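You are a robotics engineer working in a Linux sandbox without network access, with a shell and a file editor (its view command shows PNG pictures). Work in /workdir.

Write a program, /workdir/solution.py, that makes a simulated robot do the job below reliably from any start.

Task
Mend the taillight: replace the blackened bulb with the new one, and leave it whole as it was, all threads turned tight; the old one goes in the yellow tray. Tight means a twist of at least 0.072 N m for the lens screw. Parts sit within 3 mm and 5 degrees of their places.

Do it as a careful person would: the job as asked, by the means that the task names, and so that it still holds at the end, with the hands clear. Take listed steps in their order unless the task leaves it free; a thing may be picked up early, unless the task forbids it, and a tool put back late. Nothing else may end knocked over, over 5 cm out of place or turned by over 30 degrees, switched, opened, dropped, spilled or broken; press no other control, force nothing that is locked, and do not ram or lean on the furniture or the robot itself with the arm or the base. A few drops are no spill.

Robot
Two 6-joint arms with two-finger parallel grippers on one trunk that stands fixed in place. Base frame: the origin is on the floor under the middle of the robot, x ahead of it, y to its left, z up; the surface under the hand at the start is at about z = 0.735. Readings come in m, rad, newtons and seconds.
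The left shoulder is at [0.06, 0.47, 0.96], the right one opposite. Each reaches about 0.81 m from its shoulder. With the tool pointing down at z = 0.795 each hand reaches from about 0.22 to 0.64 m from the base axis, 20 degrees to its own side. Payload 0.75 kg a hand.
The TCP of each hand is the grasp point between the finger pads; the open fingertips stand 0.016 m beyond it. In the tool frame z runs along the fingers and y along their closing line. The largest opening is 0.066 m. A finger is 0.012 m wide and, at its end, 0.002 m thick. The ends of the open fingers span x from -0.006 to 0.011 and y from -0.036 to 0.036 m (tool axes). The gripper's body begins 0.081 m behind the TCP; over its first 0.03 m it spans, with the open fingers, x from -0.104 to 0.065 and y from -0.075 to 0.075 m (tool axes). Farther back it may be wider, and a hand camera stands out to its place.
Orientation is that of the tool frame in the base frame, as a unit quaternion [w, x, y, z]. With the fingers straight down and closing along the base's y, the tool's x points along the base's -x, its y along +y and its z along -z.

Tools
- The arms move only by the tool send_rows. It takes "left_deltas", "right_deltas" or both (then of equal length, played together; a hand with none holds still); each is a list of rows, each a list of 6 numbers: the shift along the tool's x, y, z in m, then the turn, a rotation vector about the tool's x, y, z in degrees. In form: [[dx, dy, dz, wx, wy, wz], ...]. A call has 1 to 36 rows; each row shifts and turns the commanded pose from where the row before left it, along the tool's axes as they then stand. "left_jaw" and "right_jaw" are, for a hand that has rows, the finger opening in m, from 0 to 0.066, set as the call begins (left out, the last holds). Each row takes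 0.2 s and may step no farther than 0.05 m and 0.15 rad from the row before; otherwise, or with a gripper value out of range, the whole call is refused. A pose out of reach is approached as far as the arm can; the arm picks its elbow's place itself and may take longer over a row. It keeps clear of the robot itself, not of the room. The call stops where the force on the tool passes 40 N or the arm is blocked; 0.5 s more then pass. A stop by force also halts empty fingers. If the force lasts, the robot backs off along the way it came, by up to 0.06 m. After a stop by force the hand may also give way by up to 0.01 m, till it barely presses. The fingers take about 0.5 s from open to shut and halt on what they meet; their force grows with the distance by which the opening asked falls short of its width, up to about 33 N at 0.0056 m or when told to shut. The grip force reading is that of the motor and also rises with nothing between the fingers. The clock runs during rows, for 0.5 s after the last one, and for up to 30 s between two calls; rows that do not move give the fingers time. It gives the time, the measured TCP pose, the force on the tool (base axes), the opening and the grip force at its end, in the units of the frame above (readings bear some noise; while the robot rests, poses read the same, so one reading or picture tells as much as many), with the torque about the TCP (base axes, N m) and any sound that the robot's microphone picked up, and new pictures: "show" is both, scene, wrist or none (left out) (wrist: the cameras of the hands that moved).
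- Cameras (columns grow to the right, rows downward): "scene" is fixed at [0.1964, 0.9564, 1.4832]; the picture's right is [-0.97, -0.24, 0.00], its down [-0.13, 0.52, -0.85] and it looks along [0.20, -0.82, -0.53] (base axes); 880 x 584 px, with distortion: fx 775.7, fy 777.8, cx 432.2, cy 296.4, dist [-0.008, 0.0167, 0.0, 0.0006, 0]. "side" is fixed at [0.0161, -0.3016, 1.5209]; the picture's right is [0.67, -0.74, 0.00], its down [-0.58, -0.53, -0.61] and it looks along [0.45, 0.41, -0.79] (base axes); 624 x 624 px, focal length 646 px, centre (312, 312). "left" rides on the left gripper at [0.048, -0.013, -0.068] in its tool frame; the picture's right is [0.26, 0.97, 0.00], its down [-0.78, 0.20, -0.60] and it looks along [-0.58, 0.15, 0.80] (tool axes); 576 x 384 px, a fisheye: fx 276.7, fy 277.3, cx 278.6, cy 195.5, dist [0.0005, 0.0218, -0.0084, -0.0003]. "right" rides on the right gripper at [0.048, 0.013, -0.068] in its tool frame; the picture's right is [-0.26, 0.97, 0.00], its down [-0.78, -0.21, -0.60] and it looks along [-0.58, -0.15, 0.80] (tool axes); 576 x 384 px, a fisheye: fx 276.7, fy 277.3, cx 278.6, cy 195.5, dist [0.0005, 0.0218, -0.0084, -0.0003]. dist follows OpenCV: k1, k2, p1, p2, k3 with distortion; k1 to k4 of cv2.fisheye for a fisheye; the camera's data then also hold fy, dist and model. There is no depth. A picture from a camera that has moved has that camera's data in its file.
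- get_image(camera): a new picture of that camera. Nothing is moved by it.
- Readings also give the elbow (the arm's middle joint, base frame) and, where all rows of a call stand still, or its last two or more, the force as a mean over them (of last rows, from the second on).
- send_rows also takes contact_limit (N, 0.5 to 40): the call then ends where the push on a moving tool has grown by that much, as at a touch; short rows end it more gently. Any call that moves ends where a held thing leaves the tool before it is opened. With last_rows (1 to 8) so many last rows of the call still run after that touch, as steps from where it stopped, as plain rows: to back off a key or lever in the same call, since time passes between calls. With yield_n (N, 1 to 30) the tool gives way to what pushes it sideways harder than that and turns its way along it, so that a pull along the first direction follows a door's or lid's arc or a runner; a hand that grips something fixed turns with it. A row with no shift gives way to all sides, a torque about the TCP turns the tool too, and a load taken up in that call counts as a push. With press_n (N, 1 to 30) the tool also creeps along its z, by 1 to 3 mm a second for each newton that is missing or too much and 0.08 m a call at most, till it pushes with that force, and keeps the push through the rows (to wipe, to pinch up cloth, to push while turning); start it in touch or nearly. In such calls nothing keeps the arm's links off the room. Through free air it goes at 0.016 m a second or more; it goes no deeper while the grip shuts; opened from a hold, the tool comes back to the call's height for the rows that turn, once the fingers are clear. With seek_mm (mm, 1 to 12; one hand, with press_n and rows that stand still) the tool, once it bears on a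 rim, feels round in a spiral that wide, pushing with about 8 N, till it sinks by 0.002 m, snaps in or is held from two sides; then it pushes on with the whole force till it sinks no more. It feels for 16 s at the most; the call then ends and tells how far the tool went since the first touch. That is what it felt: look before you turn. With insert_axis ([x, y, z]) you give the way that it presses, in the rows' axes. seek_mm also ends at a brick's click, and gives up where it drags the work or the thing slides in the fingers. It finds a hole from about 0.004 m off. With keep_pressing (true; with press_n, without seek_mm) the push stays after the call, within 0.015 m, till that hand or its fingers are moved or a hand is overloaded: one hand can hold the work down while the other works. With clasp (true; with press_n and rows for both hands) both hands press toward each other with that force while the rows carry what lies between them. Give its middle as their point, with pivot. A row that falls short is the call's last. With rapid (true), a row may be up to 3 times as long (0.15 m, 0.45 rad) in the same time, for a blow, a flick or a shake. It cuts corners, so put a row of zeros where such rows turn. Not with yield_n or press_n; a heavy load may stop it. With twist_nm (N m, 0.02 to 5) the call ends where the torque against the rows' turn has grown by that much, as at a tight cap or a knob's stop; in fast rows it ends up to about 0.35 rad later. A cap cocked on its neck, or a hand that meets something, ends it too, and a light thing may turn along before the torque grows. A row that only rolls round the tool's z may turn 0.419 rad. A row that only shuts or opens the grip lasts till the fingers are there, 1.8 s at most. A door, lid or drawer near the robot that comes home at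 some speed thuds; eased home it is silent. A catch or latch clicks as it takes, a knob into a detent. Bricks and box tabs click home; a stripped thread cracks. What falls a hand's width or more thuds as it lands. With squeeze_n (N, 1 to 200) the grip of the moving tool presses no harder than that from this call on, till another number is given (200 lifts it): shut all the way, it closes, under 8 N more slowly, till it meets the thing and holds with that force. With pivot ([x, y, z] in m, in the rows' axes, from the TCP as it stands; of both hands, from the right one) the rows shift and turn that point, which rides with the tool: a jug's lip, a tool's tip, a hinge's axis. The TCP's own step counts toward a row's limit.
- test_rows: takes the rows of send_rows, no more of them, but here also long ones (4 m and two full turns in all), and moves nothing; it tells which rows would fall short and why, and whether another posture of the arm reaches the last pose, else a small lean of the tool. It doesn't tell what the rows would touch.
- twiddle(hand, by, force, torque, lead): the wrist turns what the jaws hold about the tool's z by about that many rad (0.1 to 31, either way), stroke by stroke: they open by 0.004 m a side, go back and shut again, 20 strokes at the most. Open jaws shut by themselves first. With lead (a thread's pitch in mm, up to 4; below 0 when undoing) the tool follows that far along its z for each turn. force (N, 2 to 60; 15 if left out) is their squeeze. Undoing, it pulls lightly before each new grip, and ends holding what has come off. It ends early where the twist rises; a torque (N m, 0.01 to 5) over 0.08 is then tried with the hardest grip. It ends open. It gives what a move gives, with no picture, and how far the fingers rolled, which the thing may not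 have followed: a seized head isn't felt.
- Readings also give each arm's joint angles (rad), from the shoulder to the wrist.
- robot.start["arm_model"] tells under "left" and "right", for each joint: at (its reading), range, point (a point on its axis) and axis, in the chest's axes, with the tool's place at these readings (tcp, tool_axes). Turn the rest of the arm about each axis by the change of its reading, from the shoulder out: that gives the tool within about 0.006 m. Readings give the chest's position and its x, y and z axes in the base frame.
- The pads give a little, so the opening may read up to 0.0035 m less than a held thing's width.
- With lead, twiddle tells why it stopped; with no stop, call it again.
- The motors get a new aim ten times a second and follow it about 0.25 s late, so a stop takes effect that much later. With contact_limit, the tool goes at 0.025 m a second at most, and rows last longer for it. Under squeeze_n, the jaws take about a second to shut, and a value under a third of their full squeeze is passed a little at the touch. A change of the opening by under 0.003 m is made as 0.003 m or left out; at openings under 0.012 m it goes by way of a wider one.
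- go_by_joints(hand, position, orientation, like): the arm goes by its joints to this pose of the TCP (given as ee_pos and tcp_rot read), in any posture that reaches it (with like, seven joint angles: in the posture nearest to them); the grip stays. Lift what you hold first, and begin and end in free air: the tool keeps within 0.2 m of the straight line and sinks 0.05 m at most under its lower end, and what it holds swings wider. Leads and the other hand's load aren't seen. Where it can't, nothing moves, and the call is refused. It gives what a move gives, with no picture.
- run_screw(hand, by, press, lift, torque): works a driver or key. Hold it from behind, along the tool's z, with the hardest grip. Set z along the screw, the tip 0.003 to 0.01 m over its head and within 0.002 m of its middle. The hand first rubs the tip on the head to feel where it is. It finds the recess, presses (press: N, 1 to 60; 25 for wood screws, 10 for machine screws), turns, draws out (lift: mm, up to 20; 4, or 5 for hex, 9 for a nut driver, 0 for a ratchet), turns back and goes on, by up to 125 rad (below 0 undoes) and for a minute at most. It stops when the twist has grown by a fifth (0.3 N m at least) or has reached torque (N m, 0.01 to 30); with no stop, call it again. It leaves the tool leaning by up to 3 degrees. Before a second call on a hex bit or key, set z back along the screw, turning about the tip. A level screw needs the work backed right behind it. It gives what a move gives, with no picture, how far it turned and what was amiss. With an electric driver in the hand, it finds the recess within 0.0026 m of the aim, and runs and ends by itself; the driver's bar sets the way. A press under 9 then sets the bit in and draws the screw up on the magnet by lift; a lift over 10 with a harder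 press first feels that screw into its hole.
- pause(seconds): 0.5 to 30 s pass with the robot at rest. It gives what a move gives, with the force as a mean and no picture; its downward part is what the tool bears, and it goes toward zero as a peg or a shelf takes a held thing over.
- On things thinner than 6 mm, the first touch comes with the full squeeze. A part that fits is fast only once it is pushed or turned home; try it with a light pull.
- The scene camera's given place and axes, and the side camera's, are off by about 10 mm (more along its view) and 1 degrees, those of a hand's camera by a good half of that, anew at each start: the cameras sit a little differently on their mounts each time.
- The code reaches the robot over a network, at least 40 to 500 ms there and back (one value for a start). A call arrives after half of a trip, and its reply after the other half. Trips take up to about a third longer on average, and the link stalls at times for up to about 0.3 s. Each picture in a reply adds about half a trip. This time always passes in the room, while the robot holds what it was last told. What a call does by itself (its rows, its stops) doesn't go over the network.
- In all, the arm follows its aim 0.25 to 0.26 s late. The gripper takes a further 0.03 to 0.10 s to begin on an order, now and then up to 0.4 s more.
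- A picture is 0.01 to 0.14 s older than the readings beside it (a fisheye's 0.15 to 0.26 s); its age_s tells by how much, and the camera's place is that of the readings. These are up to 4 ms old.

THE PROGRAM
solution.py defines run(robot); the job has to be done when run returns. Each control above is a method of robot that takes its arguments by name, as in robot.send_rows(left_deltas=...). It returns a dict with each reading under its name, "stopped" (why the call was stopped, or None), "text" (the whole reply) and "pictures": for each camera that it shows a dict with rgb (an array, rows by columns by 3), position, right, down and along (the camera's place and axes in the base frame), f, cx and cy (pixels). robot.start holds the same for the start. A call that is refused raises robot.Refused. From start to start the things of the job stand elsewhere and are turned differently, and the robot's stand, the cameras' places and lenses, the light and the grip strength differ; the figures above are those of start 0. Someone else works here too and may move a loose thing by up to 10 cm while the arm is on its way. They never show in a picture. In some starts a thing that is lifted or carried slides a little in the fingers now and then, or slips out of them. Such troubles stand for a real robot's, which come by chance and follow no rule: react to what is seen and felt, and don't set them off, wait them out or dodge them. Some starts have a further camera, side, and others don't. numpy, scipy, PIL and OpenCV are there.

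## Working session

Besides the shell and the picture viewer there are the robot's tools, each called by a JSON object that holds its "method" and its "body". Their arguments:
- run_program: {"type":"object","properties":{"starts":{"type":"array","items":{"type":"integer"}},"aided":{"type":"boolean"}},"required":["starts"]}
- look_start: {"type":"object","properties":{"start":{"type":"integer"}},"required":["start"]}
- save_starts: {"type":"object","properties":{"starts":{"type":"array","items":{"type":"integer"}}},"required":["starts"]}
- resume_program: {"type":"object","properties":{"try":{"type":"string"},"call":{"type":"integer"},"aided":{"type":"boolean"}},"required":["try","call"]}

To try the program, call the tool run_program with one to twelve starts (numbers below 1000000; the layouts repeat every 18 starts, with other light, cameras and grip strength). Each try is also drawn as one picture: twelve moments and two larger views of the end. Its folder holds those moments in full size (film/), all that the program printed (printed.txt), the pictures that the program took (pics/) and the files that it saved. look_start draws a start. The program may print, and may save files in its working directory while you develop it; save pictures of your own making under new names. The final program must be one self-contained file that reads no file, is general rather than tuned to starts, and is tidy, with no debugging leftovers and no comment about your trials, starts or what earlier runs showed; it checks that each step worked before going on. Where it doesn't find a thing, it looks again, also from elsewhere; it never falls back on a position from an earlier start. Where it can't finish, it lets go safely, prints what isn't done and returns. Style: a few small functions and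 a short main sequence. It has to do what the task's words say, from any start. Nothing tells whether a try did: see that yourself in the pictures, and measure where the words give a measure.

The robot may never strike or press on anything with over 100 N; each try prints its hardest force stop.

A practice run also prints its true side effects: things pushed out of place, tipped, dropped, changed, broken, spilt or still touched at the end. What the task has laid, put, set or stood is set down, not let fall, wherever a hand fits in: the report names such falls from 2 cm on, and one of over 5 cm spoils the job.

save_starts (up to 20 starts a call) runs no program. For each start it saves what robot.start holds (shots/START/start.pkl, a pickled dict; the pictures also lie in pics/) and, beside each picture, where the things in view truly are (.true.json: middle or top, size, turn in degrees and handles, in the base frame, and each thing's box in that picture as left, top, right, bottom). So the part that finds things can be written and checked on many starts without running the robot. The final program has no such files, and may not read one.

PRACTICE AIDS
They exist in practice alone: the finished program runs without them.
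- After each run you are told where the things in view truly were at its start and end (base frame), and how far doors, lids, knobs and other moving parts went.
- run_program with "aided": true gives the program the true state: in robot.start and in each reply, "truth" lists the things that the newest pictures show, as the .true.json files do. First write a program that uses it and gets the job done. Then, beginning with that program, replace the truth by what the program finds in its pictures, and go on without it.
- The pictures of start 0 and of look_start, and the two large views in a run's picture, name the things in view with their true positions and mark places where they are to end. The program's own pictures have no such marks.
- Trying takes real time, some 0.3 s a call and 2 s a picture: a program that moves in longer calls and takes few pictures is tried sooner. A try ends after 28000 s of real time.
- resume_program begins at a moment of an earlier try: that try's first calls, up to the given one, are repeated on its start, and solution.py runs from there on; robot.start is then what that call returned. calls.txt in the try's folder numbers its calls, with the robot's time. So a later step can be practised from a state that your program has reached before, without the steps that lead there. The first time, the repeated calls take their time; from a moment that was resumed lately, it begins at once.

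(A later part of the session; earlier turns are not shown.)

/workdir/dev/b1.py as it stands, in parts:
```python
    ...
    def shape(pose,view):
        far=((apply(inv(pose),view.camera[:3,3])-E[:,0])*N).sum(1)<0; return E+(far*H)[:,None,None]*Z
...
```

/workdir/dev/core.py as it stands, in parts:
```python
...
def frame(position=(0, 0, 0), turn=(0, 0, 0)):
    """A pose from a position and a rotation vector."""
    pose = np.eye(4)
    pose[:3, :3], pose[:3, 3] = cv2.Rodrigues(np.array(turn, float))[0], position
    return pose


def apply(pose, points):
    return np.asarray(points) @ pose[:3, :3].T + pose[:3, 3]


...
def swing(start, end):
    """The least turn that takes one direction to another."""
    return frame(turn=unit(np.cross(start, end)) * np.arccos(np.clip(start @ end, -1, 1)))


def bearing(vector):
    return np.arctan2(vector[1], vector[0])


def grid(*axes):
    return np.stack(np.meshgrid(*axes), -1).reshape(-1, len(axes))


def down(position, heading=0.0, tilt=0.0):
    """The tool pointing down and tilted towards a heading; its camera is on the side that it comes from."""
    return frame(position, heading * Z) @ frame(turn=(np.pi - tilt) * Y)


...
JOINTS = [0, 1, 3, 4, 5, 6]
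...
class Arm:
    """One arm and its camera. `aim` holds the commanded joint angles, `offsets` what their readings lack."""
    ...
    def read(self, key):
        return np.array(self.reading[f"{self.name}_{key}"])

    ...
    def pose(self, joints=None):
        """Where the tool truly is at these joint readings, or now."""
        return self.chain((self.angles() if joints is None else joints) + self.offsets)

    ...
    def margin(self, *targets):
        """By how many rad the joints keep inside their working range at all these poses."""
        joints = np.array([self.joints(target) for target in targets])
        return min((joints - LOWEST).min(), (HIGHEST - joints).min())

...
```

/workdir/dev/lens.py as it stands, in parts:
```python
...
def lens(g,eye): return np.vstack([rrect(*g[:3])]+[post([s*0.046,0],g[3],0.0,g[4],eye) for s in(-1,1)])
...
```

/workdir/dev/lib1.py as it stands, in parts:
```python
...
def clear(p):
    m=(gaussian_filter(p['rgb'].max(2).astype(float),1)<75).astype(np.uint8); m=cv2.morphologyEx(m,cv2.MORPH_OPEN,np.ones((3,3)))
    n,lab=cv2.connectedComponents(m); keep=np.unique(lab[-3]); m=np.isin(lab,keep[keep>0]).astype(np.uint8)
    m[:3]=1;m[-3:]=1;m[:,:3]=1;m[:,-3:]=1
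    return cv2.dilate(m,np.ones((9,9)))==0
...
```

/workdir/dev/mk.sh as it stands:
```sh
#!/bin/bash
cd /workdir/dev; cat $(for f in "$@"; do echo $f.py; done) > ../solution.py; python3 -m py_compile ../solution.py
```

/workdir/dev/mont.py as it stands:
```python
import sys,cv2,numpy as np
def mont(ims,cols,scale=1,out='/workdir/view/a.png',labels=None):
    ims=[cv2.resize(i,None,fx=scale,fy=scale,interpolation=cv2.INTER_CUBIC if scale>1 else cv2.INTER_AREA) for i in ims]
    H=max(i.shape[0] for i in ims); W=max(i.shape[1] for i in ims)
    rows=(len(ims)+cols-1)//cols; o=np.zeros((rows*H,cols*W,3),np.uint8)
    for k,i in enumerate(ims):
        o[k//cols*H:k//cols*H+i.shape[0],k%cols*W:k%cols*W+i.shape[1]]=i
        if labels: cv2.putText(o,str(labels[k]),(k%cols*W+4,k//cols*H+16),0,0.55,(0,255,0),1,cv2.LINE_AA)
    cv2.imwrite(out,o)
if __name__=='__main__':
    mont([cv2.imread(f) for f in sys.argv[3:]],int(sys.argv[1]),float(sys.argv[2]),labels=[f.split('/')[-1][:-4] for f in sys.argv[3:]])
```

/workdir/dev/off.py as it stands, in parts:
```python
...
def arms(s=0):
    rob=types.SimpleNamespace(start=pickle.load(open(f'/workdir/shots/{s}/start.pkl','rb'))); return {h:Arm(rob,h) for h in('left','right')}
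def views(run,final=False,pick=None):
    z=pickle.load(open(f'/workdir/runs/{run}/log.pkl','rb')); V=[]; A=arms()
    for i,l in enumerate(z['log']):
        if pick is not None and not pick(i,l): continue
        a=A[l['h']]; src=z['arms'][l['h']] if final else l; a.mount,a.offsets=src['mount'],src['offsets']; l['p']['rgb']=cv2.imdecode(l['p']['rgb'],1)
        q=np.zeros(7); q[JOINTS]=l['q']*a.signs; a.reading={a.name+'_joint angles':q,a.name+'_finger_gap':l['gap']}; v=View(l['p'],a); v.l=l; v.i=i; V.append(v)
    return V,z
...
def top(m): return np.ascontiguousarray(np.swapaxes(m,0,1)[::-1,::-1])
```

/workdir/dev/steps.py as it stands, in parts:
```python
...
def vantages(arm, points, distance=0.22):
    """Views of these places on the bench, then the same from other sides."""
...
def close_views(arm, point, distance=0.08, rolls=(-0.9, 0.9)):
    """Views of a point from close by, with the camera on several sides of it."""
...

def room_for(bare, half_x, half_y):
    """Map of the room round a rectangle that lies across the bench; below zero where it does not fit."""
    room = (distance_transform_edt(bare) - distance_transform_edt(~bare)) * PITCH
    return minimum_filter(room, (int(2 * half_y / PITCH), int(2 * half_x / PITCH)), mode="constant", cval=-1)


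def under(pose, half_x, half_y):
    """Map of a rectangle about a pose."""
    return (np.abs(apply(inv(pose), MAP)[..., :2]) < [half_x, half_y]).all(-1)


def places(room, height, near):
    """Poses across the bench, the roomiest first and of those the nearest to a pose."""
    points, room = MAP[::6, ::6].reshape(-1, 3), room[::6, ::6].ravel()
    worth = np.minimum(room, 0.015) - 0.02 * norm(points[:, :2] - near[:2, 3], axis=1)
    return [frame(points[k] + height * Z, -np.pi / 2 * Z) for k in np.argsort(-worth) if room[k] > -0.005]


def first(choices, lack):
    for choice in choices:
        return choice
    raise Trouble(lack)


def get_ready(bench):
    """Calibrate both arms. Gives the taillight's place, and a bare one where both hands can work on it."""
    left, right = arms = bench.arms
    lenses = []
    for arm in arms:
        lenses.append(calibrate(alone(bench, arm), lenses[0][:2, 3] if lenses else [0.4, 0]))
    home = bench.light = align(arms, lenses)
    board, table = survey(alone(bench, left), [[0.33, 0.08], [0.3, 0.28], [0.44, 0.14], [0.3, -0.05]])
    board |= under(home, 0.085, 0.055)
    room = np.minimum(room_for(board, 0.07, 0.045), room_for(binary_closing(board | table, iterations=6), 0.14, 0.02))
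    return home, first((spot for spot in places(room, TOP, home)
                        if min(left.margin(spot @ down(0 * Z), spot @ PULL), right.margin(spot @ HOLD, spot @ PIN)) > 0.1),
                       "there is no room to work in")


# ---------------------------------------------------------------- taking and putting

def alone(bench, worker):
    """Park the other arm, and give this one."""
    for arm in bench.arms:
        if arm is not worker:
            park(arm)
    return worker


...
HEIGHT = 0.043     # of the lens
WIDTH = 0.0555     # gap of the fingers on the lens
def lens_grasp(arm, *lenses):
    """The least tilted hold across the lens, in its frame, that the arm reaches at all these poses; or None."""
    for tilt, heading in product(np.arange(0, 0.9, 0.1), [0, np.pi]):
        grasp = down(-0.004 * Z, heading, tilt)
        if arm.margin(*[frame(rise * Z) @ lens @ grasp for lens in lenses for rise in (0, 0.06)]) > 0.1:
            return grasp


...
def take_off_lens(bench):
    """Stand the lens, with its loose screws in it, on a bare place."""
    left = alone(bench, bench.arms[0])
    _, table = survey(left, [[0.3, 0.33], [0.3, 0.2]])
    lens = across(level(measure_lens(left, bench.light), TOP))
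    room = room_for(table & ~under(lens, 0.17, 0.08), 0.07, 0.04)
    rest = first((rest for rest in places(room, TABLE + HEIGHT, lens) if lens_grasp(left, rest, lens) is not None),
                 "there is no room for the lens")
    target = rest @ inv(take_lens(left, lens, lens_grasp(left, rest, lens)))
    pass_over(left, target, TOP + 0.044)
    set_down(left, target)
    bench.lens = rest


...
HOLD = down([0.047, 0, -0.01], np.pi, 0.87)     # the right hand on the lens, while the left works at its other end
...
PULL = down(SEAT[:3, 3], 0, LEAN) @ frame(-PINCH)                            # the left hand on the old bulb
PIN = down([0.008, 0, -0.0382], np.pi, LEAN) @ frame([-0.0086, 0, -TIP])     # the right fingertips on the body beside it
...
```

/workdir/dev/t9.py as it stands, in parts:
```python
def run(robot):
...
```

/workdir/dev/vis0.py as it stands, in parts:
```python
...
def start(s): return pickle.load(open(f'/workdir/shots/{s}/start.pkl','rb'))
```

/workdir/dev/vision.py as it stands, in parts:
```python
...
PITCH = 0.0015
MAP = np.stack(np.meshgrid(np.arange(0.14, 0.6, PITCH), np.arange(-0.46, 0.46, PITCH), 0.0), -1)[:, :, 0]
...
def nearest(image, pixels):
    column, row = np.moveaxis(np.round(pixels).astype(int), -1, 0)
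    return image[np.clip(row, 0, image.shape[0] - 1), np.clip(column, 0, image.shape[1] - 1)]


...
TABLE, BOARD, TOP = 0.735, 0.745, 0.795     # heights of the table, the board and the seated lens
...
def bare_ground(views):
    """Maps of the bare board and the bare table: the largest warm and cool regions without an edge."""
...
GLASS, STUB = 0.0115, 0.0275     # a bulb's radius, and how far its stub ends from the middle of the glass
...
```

```bash
cd /workdir/dev; cat > mock.py <<'E'
import sys,pickle,types,io,contextlib,traceback
for f in('core','vision','steps'): exec(open(f'/workdir/dev/{f}.py').read())
from plan import things as TH
np.set_printoptions(precision=3,suppress=True,linewidth=200)
TRIES=1
def log(*a): pass
def st(*a): pass
def things(*a): return ''
W={}
def setq(a,q):
    r=dict(a.reading); j=np.zeros(7); j[JOINTS]=q*a.signs; r[a.name+'_joint angles']=j; r['clock']=W['t']; r['stopped']=None; a.reading=r
_send=Arm.send
def call(a,control,**k):
    rows=k.get(a.name+'_deltas')
    if rows:
        for r in rows:
            roll=norm(r[:5])<1e-6
            assert norm(r[:3])<=0.05 and np.radians(norm(r[3:]))<=(0.419 if roll else 0.15),('row',r)
        W['t']+=0.2*len(rows)+0.75
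    else: W['t']+=2.3
Arm.call=call
def send(a,path,jaw=None,**o):
    _send(a,path,jaw,**o); setq(a,a.aim-a.sag)
    if jaw is not None:
        fs=[f.name for f in traceback.extract_stack()]
        a.reading[a.name+'_finger_gap']=jaw or (0.008 if 'turn_screw' in fs else WIDTH if 'take_lens' in fs else 0.022)
Arm.send=send
_travel=Arm.travel
def travel(a,t): _travel(a,t); setq(a,a.aim-a.sag)
Arm.travel=travel
def look(a): a.send([a.aim]*2); return types.SimpleNamespace(tool=a.pose(),rgb=np.ones((2,2,3)))
Arm.look=look
def P(t,z): return frame([*t['centre'][:2],z],np.radians(t['yaw'])*Z)
def calibrate(a,g):
    W['t']+=60; a.travel(down([0.3,0.1*a.side,0.9])); return P(T['red tail lens'],TOP)
def measure_lens(a,g,height=TOP): close_views(a,g[:3,3]); return g
def measure_body(a,g): return g,close_views(a,g[:3,3]-0.02*Z)
def fit(v,s,p,**k): return p,1
def survey(a,pts):
    list(islice(vantages(a,pts),len(pts)+2))
    board=under(P(T['taillight parts board'],0),0.275,0.135); table=~under(P(T['taillight parts board'],0),0.285,0.145)&(MAP[...,0]>0.2)&(MAP[...,0]<0.5)
    for n,t in T.items():
        if n in('yellow tray','orange cross screwdriver','new bulb'): board&=~under(P(t,0),t['size'][0]/2+0.012,t['size'][1]/2+0.012)
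    b=P(T['taillight parts board'],0); board&=apply(inv(b),MAP)[...,0]<0.05
    return board,table
def disc(*a): return Z,1
def crossing(v,r):
    W['n']=W.get('n',0)+1; p=sys._getframe(1).f_locals['point']; fs=[f.name for f in traceback.extract_stack()]
    return p+(-0.002+[0.004,0][(W['n']+('tighten_screw' in fs))%2])*Z,0
def find_tray(a): next(vantages(a,[[0.38,0.17]])); return np.r_[T['yellow tray']['centre'][:2],0.749]
STUBS={0:140,2:15,3:-145,5:15,7:-110,9:-90,11:-92,13:0,14:15,15:125,16:147,17:135,1:-20,6:-135}
def find_bulb(a):
    g=np.r_[T['new bulb']['centre'][:2],BOARD+GLASS]; close_views(a,g,rolls=(-1.5,0.3,2.1)); h=np.radians(STUBS.get(S,0))
    return frame(g)@swing(Z,np.array([np.cos(h)*.978,np.sin(h)*.978,-.208]))
def begin(robot): return SimpleNamespace(arms=[Arm(robot,'left'),Arm(robot,'right')])
def save(): pass
exec(open(f'/workdir/dev/{sys.argv[1]}.py').read())
for S in map(int,sys.argv[2:]) if sys.argv[2:] else range(18):
    T=TH(S); W.clear(); W['t']=0
    rob=types.SimpleNamespace(start=pickle.load(open(f'/workdir/shots/{S}/start.pkl','rb')),send_rows=None,go_by_joints=None,Refused=KeyError)
    o=io.StringIO()
    try:
        with contextlib.redirect_stdout(o): run(rob)
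    except Exception: traceback.print_exc()
    L=o.getvalue().split('\n'); print(S,round(W['t']),[l for l in L if l.startswith(('spot','TROUBLE','Not')) or ': the' in l], T['new bulb']['yaw'],T['new bulb']['tilt'])
    if sys.argv[2:]: print([l for l in L if l.startswith('==')])
E
python3 mock.py t9 1; time python3 mock.py t9
```

```text
1 1379 ['spot [0.347 0.062] home [0.413 0.061]'] 75.0 78
['== get_ready 0.0', '== carry 152.2000000000001', '== undo_screw 189.55000000000018', '== undo_screw 442.00000000000006', '== discard_bulb 698.649999999999', '== fit_bulb 790.149999999998', '== put_on_lens 873.0499999999971', '== tighten_screw 933.9499999999964', '== carry 1112.5999999999967', '== tighten_screw 1157.9999999999968', '== carry 1336.6499999999978']
0 1413 ['spot [0.356 0.008] home [ 0.448 -0.037]'] 124.0 78
1 1379 ['spot [0.347 0.062] home [0.413 0.061]'] 75.0 78
2 1376 ['spot [0.347 0.053] home [0.394 0.045]'] 89.0 78
3 155 ['get_ready: there is no room to work in', 'TROUBLE get_ready'] -138.0 78
4 1439 ['spot [ 0.347 -0.028] home [ 0.391 -0.026]'] -135.0 78
5 1426 ['spot [ 0.356 -0.037] home [ 0.322 -0.041]'] -157.0 105
6 1405 ['spot [0.347 0.017] home [ 0.358 -0.015]'] -106.0 78
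7 1431 ['spot [ 0.356 -0.037] home [ 0.419 -0.08 ]'] -108.0 78
8 1419 ['spot [ 0.356 -0.028] home [ 0.411 -0.03 ]'] 162.0 78
9 1442 ['spot [ 0.347 -0.037] home [ 0.402 -0.047]'] -88.0 78
10 1410 ['spot [0.347 0.017] home [ 0.402 -0.02 ]'] -45.0 78
11 1409 ['spot [0.347 0.026] home [ 0.364 -0.02 ]'] -92.0 78
12 1426 ['spot [ 0.356 -0.037] home [ 0.324 -0.047]'] 125.0 78
13 1370 ['spot [0.392 0.035] home [0.389 0.031]'] 5.0 78
14 1377 ['spot [0.356 0.062] home [0.327 0.066]'] 13.0 78
15 1412 ['spot [0.356 0.008] home [ 0.394 -0.03 ]'] 112.0 78
16 1409 ['spot [ 0.356 -0.019] home [0.334 0.012]'] 31.0 78
17 1418 ['spot [ 0.365 -0.028] home [ 0.489 -0.083]'] 58.0 78
real	0m18.184s
user	0m17.970s
sys	0m0.351s
```

```bash
cd /workdir/dev; cat > k2.py <<'E'
from off import *
from plan import things
import glob
I=[];lab=[]
for s in (3,7,9,5,17,13):
    V,z=views(f'035_start{s}',final=True,pick=lambda i,l:l['h']=='left')
    V=[v for v in V if v.tool[2,3]>0.9]
    T=things(s); t=T['red tail lens']; home=frame([*t['centre'][:2],TOP],np.radians(t['yaw'])*Z)
    board,table=bare_ground(V); board|=under(home,0.085,0.055); A=arms(s); L,R=A['left'],A['right']
    room=np.minimum(room_for(board,0.07,0.045),room_for(binary_closing(board|table,iterations=6),0.14,0.02))
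    im=np.zeros(MAP.shape,np.uint8); im[board]=(80,160,200); im[table]=(200,120,60); im[room>-0.005]=(0,200,0)
    for i in range(0,MAP.shape[0],6):
        for j in range(0,MAP.shape[1],6):
            sp=frame(MAP[i,j]+TOP*Z,-np.pi/2*Z)
            if abs(sp[1,3])<0.15 and min(L.margin(sp@down(0*Z),sp@PULL),R.margin(sp@HOLD,sp@PIN))>0.1: im[i:i+2,j:j+2]=(0,0,255)
    I.append(top(im)); lab.append(f'{s} n={len(V)}')
mont(I,2,1,labels=lab)
E
python3 k2.py
```

```text
(no output)
```

View /workdir/view/a.png

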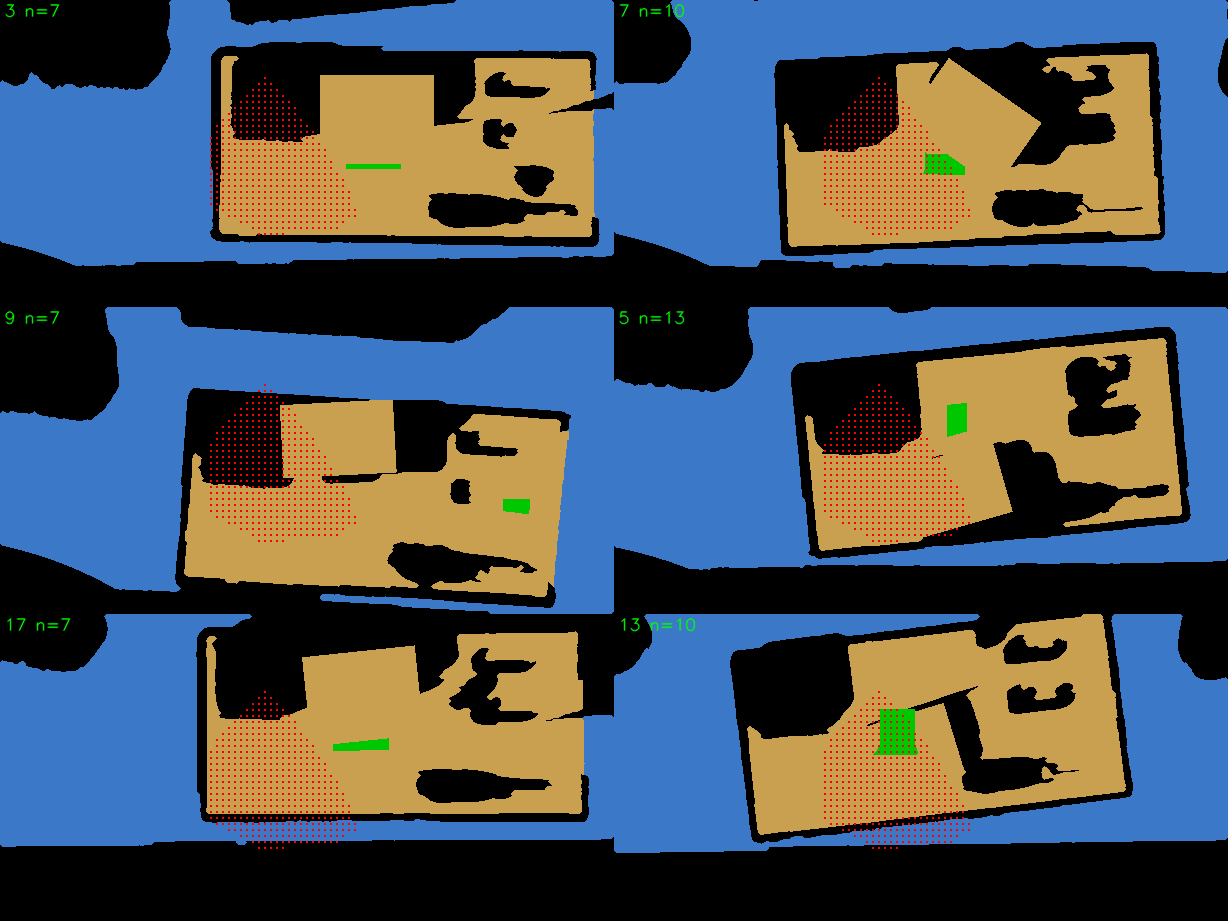

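```bash
cd /workdir/dev; sed -i 's|(int(2 \* half_y / PITCH), int(2 \* half_x / PITCH))|(int(2 * half_x / PITCH), int(2 * half_y / PITCH))|' steps.py; python3 k2.py; python3 mock.py t9
```

```text
0 1394 ['spot [0.32  0.107] home [ 0.448 -0.037]'] 124.0 78
1 1394 ['spot [0.302 0.152] home [0.413 0.061]'] 75.0 78
2 1396 ['spot [0.293 0.125] home [0.394 0.045]'] 89.0 78
3 1441 ['spot [ 0.32 -0.01] home [ 0.432 -0.105]'] -138.0 78
4 1433 ['spot [0.293 0.062] home [ 0.391 -0.026]'] -135.0 78
5 1432 ['spot [0.311 0.017] home [ 0.322 -0.041]'] -157.0 105
6 1455 ['spot [0.257 0.062] home [ 0.358 -0.015]'] -106.0 78
7 1419 ['spot [0.311 0.062] home [ 0.419 -0.08 ]'] -108.0 78
8 1415 ['spot [0.311 0.062] home [ 0.411 -0.03 ]'] 162.0 78
9 1449 ['spot [0.275 0.044] home [ 0.402 -0.047]'] -88.0 78
10 1431 ['spot [0.275 0.116] home [ 0.402 -0.02 ]'] -45.0 78
11 1426 ['spot [0.275 0.116] home [ 0.364 -0.02 ]'] -92.0 78
12 1421 ['spot [0.32  0.017] home [ 0.324 -0.047]'] 125.0 78
13 1377 ['spot [0.356 0.107] home [0.389 0.031]'] 5.0 78
14 1387 ['spot [0.32  0.134] home [0.327 0.066]'] 13.0 78
15 155 ['get_ready: there is no room to work in', 'TROUBLE get_ready'] 112.0 78
16 1424 ['spot [0.311 0.035] home [0.334 0.012]'] 31.0 78
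17 1392 ['spot [0.374 0.008] home [ 0.489 -0.083]'] 58.0 78
```

View /workdir/view/a.png

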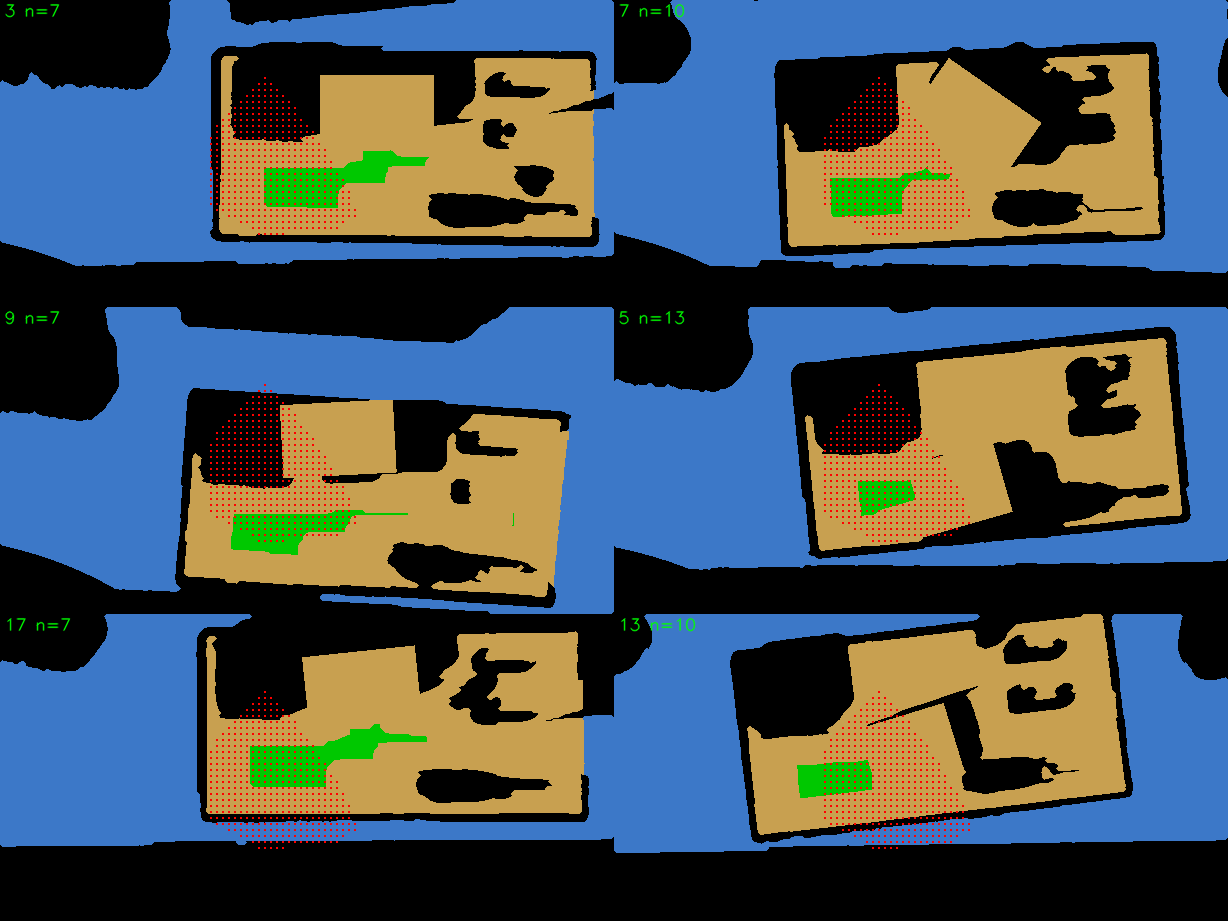

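```bash
cd /workdir/dev; sed -i 's/for s in (3,7,9,5,17,13)/for s in (1,2,11,14,15,16)/' k2.py; python3 k2.py
```

```text
(no output)
```

View /workdir/view/a.png

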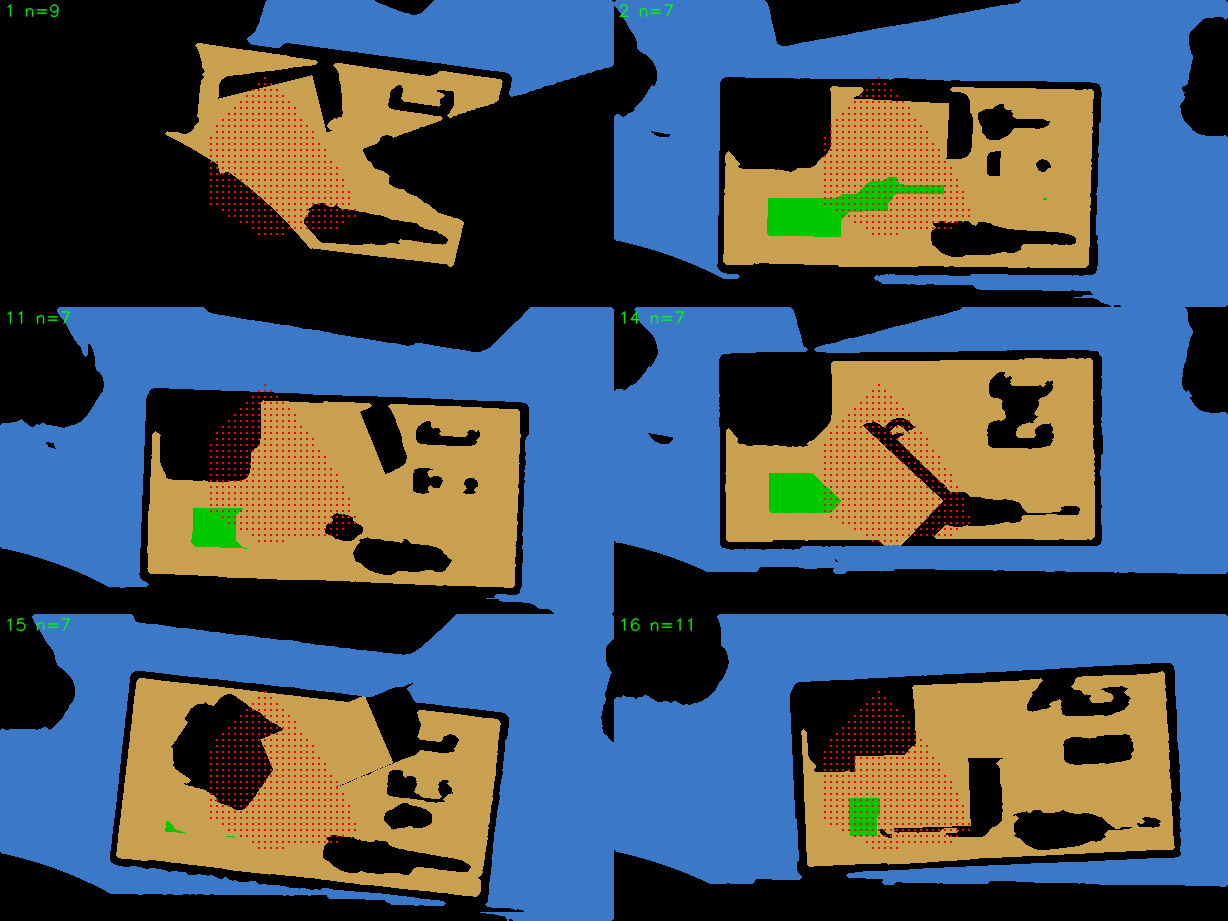

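```bash
cd /workdir/dev; python3 - <<'E'
s=open('steps.py').read()
a=s.index("def room_for("); b=s.index("def first(")
s=s[:a]+'''def under(pose, half_x, half_y):
    """Map of a rectangle about a pose."""
    return (np.abs(apply(inv(pose), MAP)[..., :2]) < [half_x, half_y]).all(-1)


def places(near, height, *needs):
    """Level poses for which each (map, half length, half width) has room; the roomiest and nearest come first."""
    points, yaws, room = MAP[::6, ::6].reshape(-1, 3), np.array([0, 0.2, -0.2, 0.4, -0.4]), 0.015
    for bare, half_x, half_y in needs:
        depth = (distance_transform_edt(bare) - distance_transform_edt(~bare)) * PITCH
        area = grid(np.linspace(-half_x, half_x, 15), np.linspace(-half_y, half_y, 7), [0])
        cells = [(points[:, None] + apply(frame(turn=(yaw - np.pi / 2) * Z), area) - MAP[0, 0]) / PITCH for yaw in yaws]
        room = np.minimum(room, nearest(depth, np.array(cells)[..., :2]).min(-1))
    worth = room - 0.05 * norm(points[:, :2] - near[:2], axis=1) - 0.01 * np.abs(yaws)[:, None]
    for turn, k in zip(*np.unravel_index(np.argsort(-worth, axis=None), worth.shape)):
        if room[turn, k] > -0.008:
            yield frame(points[k] + height * Z, (yaws[turn] - np.pi / 2) * Z)


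'''+s[b:]
a=s.index("    board, table = survey(alone(bench, left)"); b=s.index("# ---------------------------------------------------------------- taking and putting")
s=s[:a]+'''    board, table = np.logical_or(survey(right, [[0.33, -0.12], [0.33, 0.0]]),
                                 survey(alone(bench, left), [[0.33, 0.08], [0.3, 0.25], [0.44, 0.14]]))
    board |= under(home, 0.085, 0.055)
    spots = places([0.33, 0.03], TOP, (board, 0.07, 0.045), (binary_closing(board | table, iterations=7), 0.135, 0.02))
    return home, first((spot for spot in spots if min(left.margin(spot @ down(0 * Z), spot @ PULL),
                                                      right.margin(spot @ HOLD, spot @ PIN)) > 0.1), "there is no room to work")


'''+s[b:]
s=s.replace('''    room = room_for(table & ~under(lens, 0.17, 0.08), 0.07, 0.04)
    rest = first((rest for rest in places(room, TABLE + HEIGHT, lens) if lens_grasp(left, rest, lens) is not None),
                 "there is no room for the lens")''','''    rests = places(lens[:2, 3], TABLE + HEIGHT, (table & ~under(lens, 0.17, 0.08), 0.07, 0.04))
    rest = first((rest for rest in rests if lens_grasp(left, rest, lens) is not None), "there is no room for the lens")''')
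open('steps.py','w').write(s)
E
cat > k2.py <<'E'
from off import *
from plan import things
import glob,time
I=[];lab=[]
for s in (2,3,5,7,9,11,13,14,15,16,17):
    V,z=views(f'035_start{s}',final=True)
    T=things(s); t=T['red tail lens']; home=frame([*t['centre'][:2],TOP],np.radians(t['yaw'])*Z)
    board,table=np.logical_or(*[bare_ground([v for v in V if v.tool[2,3]>0.9 and v.l['h']==h]) for h in('left','right')]); board|=under(home,0.085,0.055); A=arms(s); left,right=A['left'],A['right']
    t0=time.time()
    spots = places([0.33, 0.03], TOP, (board, 0.07, 0.045), (binary_closing(board | table, iterations=7), 0.135, 0.02))
    spot=first((spot for spot in spots if min(left.margin(spot @ down(0 * Z), spot @ PULL),right.margin(spot @ HOLD, spot @ PIN)) > 0.1), "there is no room to work")
    rest=first((r for r in places(spot[:2, 3], TABLE + HEIGHT, (table & ~under(spot, 0.17, 0.08), 0.07, 0.04)) if lens_grasp(left,r,spot) is not None),'')
    print(s,spot[:2,3],np.degrees(bearing(spot[:,0])),rest[:2,3],lens_grasp(left,rest,spot)[2,2],time.time()-t0)
    im=np.zeros(MAP.shape,np.uint8); im[board]=(80,160,200); im[table]=(200,120,60); im[under(spot,0.135,0.02)]=(0,200,0); im[under(spot,0.07,0.045)]=(0,0,200); im[under(rest,0.065,0.028)]=(0,0,255)
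    I.append(top(im)); lab.append(f'{s}')
mont(I,3,0.65,labels=lab)
E
python3 k2.py;  python3 mock.py t9
```

```text
2 [0.329 0.026] -90.0 [0.527 0.314] -1.0 0.7037856578826904
3 [0.32  0.026] -90.0 [0.32  0.287] -1.0 0.29900288581848145
5 [0.311 0.071] -90.0 [0.311 0.332] -1.0 0.34639453887939453
7 [0.32  0.044] -90.0 [0.32  0.305] -1.0 0.3163011074066162
9 [0.266 0.026] -90.0 [0.275 0.287] -1.0 0.31495141983032227
11 [0.284 0.116] -90.0 [0.536 0.152] -1.0 0.3434891700744629
13 [0.356 0.089] -90.0 [0.347 0.35 ] -1.0 0.35897350311279297
14 [0.347 0.08 ] -78.54084409738354 [0.338 0.386] -1.0 0.3575625419616699
15 [ 0.338 -0.046] -78.54084409738354 [0.338 0.377] -1.0 4.867125034332275
16 [0.302 0.026] -90.0 [0.302 0.287] -1.0 0.3398869037628174
17 [0.365 0.026] -90.0 [0.5   0.242] -1.0 0.3603246212005615
0 1406 ['spot [0.32  0.098] home [ 0.448 -0.037]'] 124.0 78
1 1407 ['spot [0.302 0.152] home [0.413 0.061]'] 75.0 78
2 1429 ['spot [0.293 0.107] home [0.394 0.045]'] 89.0 78
3 1432 ['spot [0.32  0.026] home [ 0.432 -0.105]'] -138.0 78
4 1453 ['spot [0.293 0.053] home [ 0.391 -0.026]'] -135.0 78
5 1443 ['spot [0.311 0.026] home [ 0.322 -0.041]'] -157.0 105
6 1465 ['spot [0.257 0.062] home [ 0.358 -0.015]'] -106.0 78
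7 1432 ['spot [0.311 0.053] home [ 0.419 -0.08 ]'] -108.0 78
8 1426 ['spot [0.311 0.062] home [ 0.411 -0.03 ]'] 162.0 78
9 1460 ['spot [0.266 0.044] home [ 0.402 -0.047]'] -88.0 78
10 1438 ['spot [0.275 0.107] home [ 0.402 -0.02 ]'] -45.0 78
11 1436 ['spot [0.275 0.116] home [ 0.364 -0.02 ]'] -92.0 78
12 1418 ['spot [0.32  0.026] home [ 0.324 -0.047]'] 125.0 78
13 1389 ['spot [0.356 0.098] home [0.389 0.031]'] 5.0 78
14 1400 ['spot [0.32  0.134] home [0.327 0.066]'] 13.0 78
15 165 ['get_ready: there is no room to work', 'TROUBLE get_ready'] 112.0 78
16 1450 ['spot [0.302 0.035] home [0.334 0.012]'] 31.0 78
17 1428 ['spot [0.356 0.026] home [ 0.489 -0.083]'] 58.0 78
```

View /workdir/view/a.png

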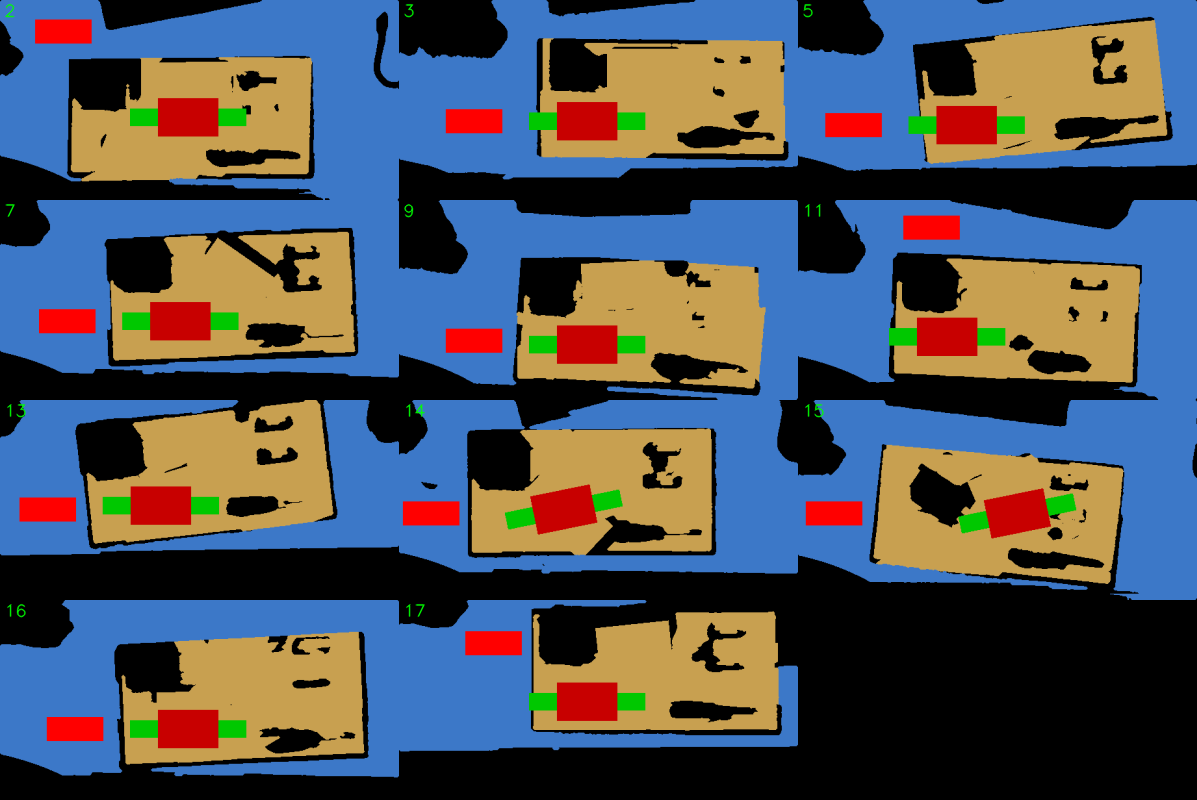

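```bash
cd /workdir/runs; for d in 035_* 045* 046*; do echo $d $(stat -c '%y' $d/solution.py | cut -c12-19) $(ls -l --time-style=+%T $d/pics | awk 'NR>1{print $6}' | sort | sed -n '1p;$p' | tr '\n' ' ') $(stat -c '%y' $d/film.png | cut -c12-19) $(tail -1 $d/calls.txt); done; cd ../dev; sed -i 's/room\[turn, k\] > -0.008/room[turn, k] > -0.015/; s/places(lens\[:2, 3\], TABLE + HEIGHT/places([0.3, 0.28], TABLE + HEIGHT/' steps.py; python3 mock.py t9 15; ./mk.sh core vision steps dbg t9
```

```text
035_start1 23:56:11 00:00:00 00:00:00 00:00:00 91 139.2 s send_rows
035_start11 23:57:01 00:00:00 00:00:00 00:00:00 85 159.5 s send_rows
035_start13 23:57:01 00:00:00 00:00:00 00:00:00 111 173.1 s send_rows
035_start14 23:57:01 00:00:00 00:00:00 00:00:00 84 140.0 s send_rows
035_start15 23:56:57 00:00:00 00:00:00 00:00:00 85 115.0 s send_rows
035_start16 23:56:35 00:00:00 00:00:00 00:00:00 92 165.6 s send_rows
035_start17 23:56:35 00:00:00 00:00:00 00:00:00 86 126.5 s send_rows
035_start2 23:56:10 00:00:00 00:00:00 00:00:00 85 116.5 s send_rows
035_start3 23:56:08 00:00:00 00:00:00 00:00:00 85 137.7 s send_rows
035_start5 23:56:32 00:00:00 00:00:00 00:00:00 97 133.1 s send_rows
035_start7 23:56:11 00:00:00 00:00:00 00:00:00 91 121.7 s send_rows
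035_start9 23:56:35 00:00:00 00:00:00 00:00:00 86 121.5 s send_rows
045_start1 01:12:12 00:00:00 00:00:00 00:00:00 257 468.8 s get_image
046_start1 01:24:35 00:00:00 00:00:00 00:00:00 302 547.5 s send_rows
15 417 ['spot [0.437 0.017] home [ 0.394 -0.03 ]', 'carry: the taillight is out of reach', 'TROUBLE carry'] 112.0 78
['== get_ready 0.0', '== carry 162.55000000000015', '== undo_screw 201.45000000000024']
```

```bash
cd /workdir/dev; python3 - <<'E'
s=open('steps.py').read()
a=s.index("    return home, first((spot for spot in spots"); b=s.index("# ---------------------------------------------------------------- taking and putting")
s=s[:a]+'''    return home, first((spot for spot in spots if right.margin(spot @ HOLD, spot @ PIN) > 0.1
                        and left.margin(spot @ PULL, spot @ down(0.06 * Z), spot @ down(0.06 * Z, np.pi)) > 0.1),
                       "there is no room to work in")


'''+s[b:]
open('steps.py','w').write(s)
E
python3 mock.py t9 | cut -c1-150; python3 - <<'E'
s=open('/workdir/dev/k2.py').read()
s=s.replace("min(left.margin(spot @ down(0 * Z), spot @ PULL),right.margin(spot @ HOLD, spot @ PIN)) > 0.1","right.margin(spot @ HOLD, spot @ PIN) > 0.1 and left.margin(spot @ PULL, spot @ down(0.06 * Z), spot @ down(0.06 * Z, np.pi)) > 0.1").replace("(2,3,5,7,9,11,13,14,15,16,17)","(15,14,2)")
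open('/workdir/dev/k2.py','w').write(s)
E
python3 k2.py; ./mk.sh core vision steps dbg t9
```

```text
0 1406 ['spot [0.32  0.098] home [ 0.448 -0.037]'] 124.0 78
1 1407 ['spot [0.302 0.152] home [0.413 0.061]'] 75.0 78
2 1429 ['spot [0.293 0.107] home [0.394 0.045]'] 89.0 78
3 1432 ['spot [0.32  0.026] home [ 0.432 -0.105]'] -138.0 78
4 1453 ['spot [0.293 0.053] home [ 0.391 -0.026]'] -135.0 78
5 1443 ['spot [0.311 0.026] home [ 0.322 -0.041]'] -157.0 105
6 1465 ['spot [0.257 0.062] home [ 0.358 -0.015]'] -106.0 78
7 1432 ['spot [0.311 0.053] home [ 0.419 -0.08 ]'] -108.0 78
8 1426 ['spot [0.311 0.062] home [ 0.411 -0.03 ]'] 162.0 78
9 1460 ['spot [0.266 0.044] home [ 0.402 -0.047]'] -88.0 78
10 1437 ['spot [0.275 0.107] home [ 0.402 -0.02 ]'] -45.0 78
11 1440 ['spot [0.275 0.116] home [ 0.364 -0.02 ]'] -92.0 78
12 1417 ['spot [0.32  0.026] home [ 0.324 -0.047]'] 125.0 78
13 1390 ['spot [0.356 0.098] home [0.389 0.031]'] 5.0 78
14 1401 ['spot [0.32  0.134] home [0.327 0.066]'] 13.0 78
15 165 ['get_ready: there is no room to work in', 'TROUBLE get_ready'] 112.0 78
16 1450 ['spot [0.302 0.035] home [0.334 0.012]'] 31.0 78
17 1428 ['spot [0.356 0.026] home [ 0.489 -0.083]'] 58.0 78
15 [ 0.302 -0.046] -90.0 [0.302 0.377] -1.0 4.453611373901367
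14 [0.347 0.08 ] -78.54084409738354 [0.338 0.386] -1.0 0.34120631217956543
2 [0.329 0.026] -90.0 [0.527 0.314] -1.0 0.5356173515319824
```

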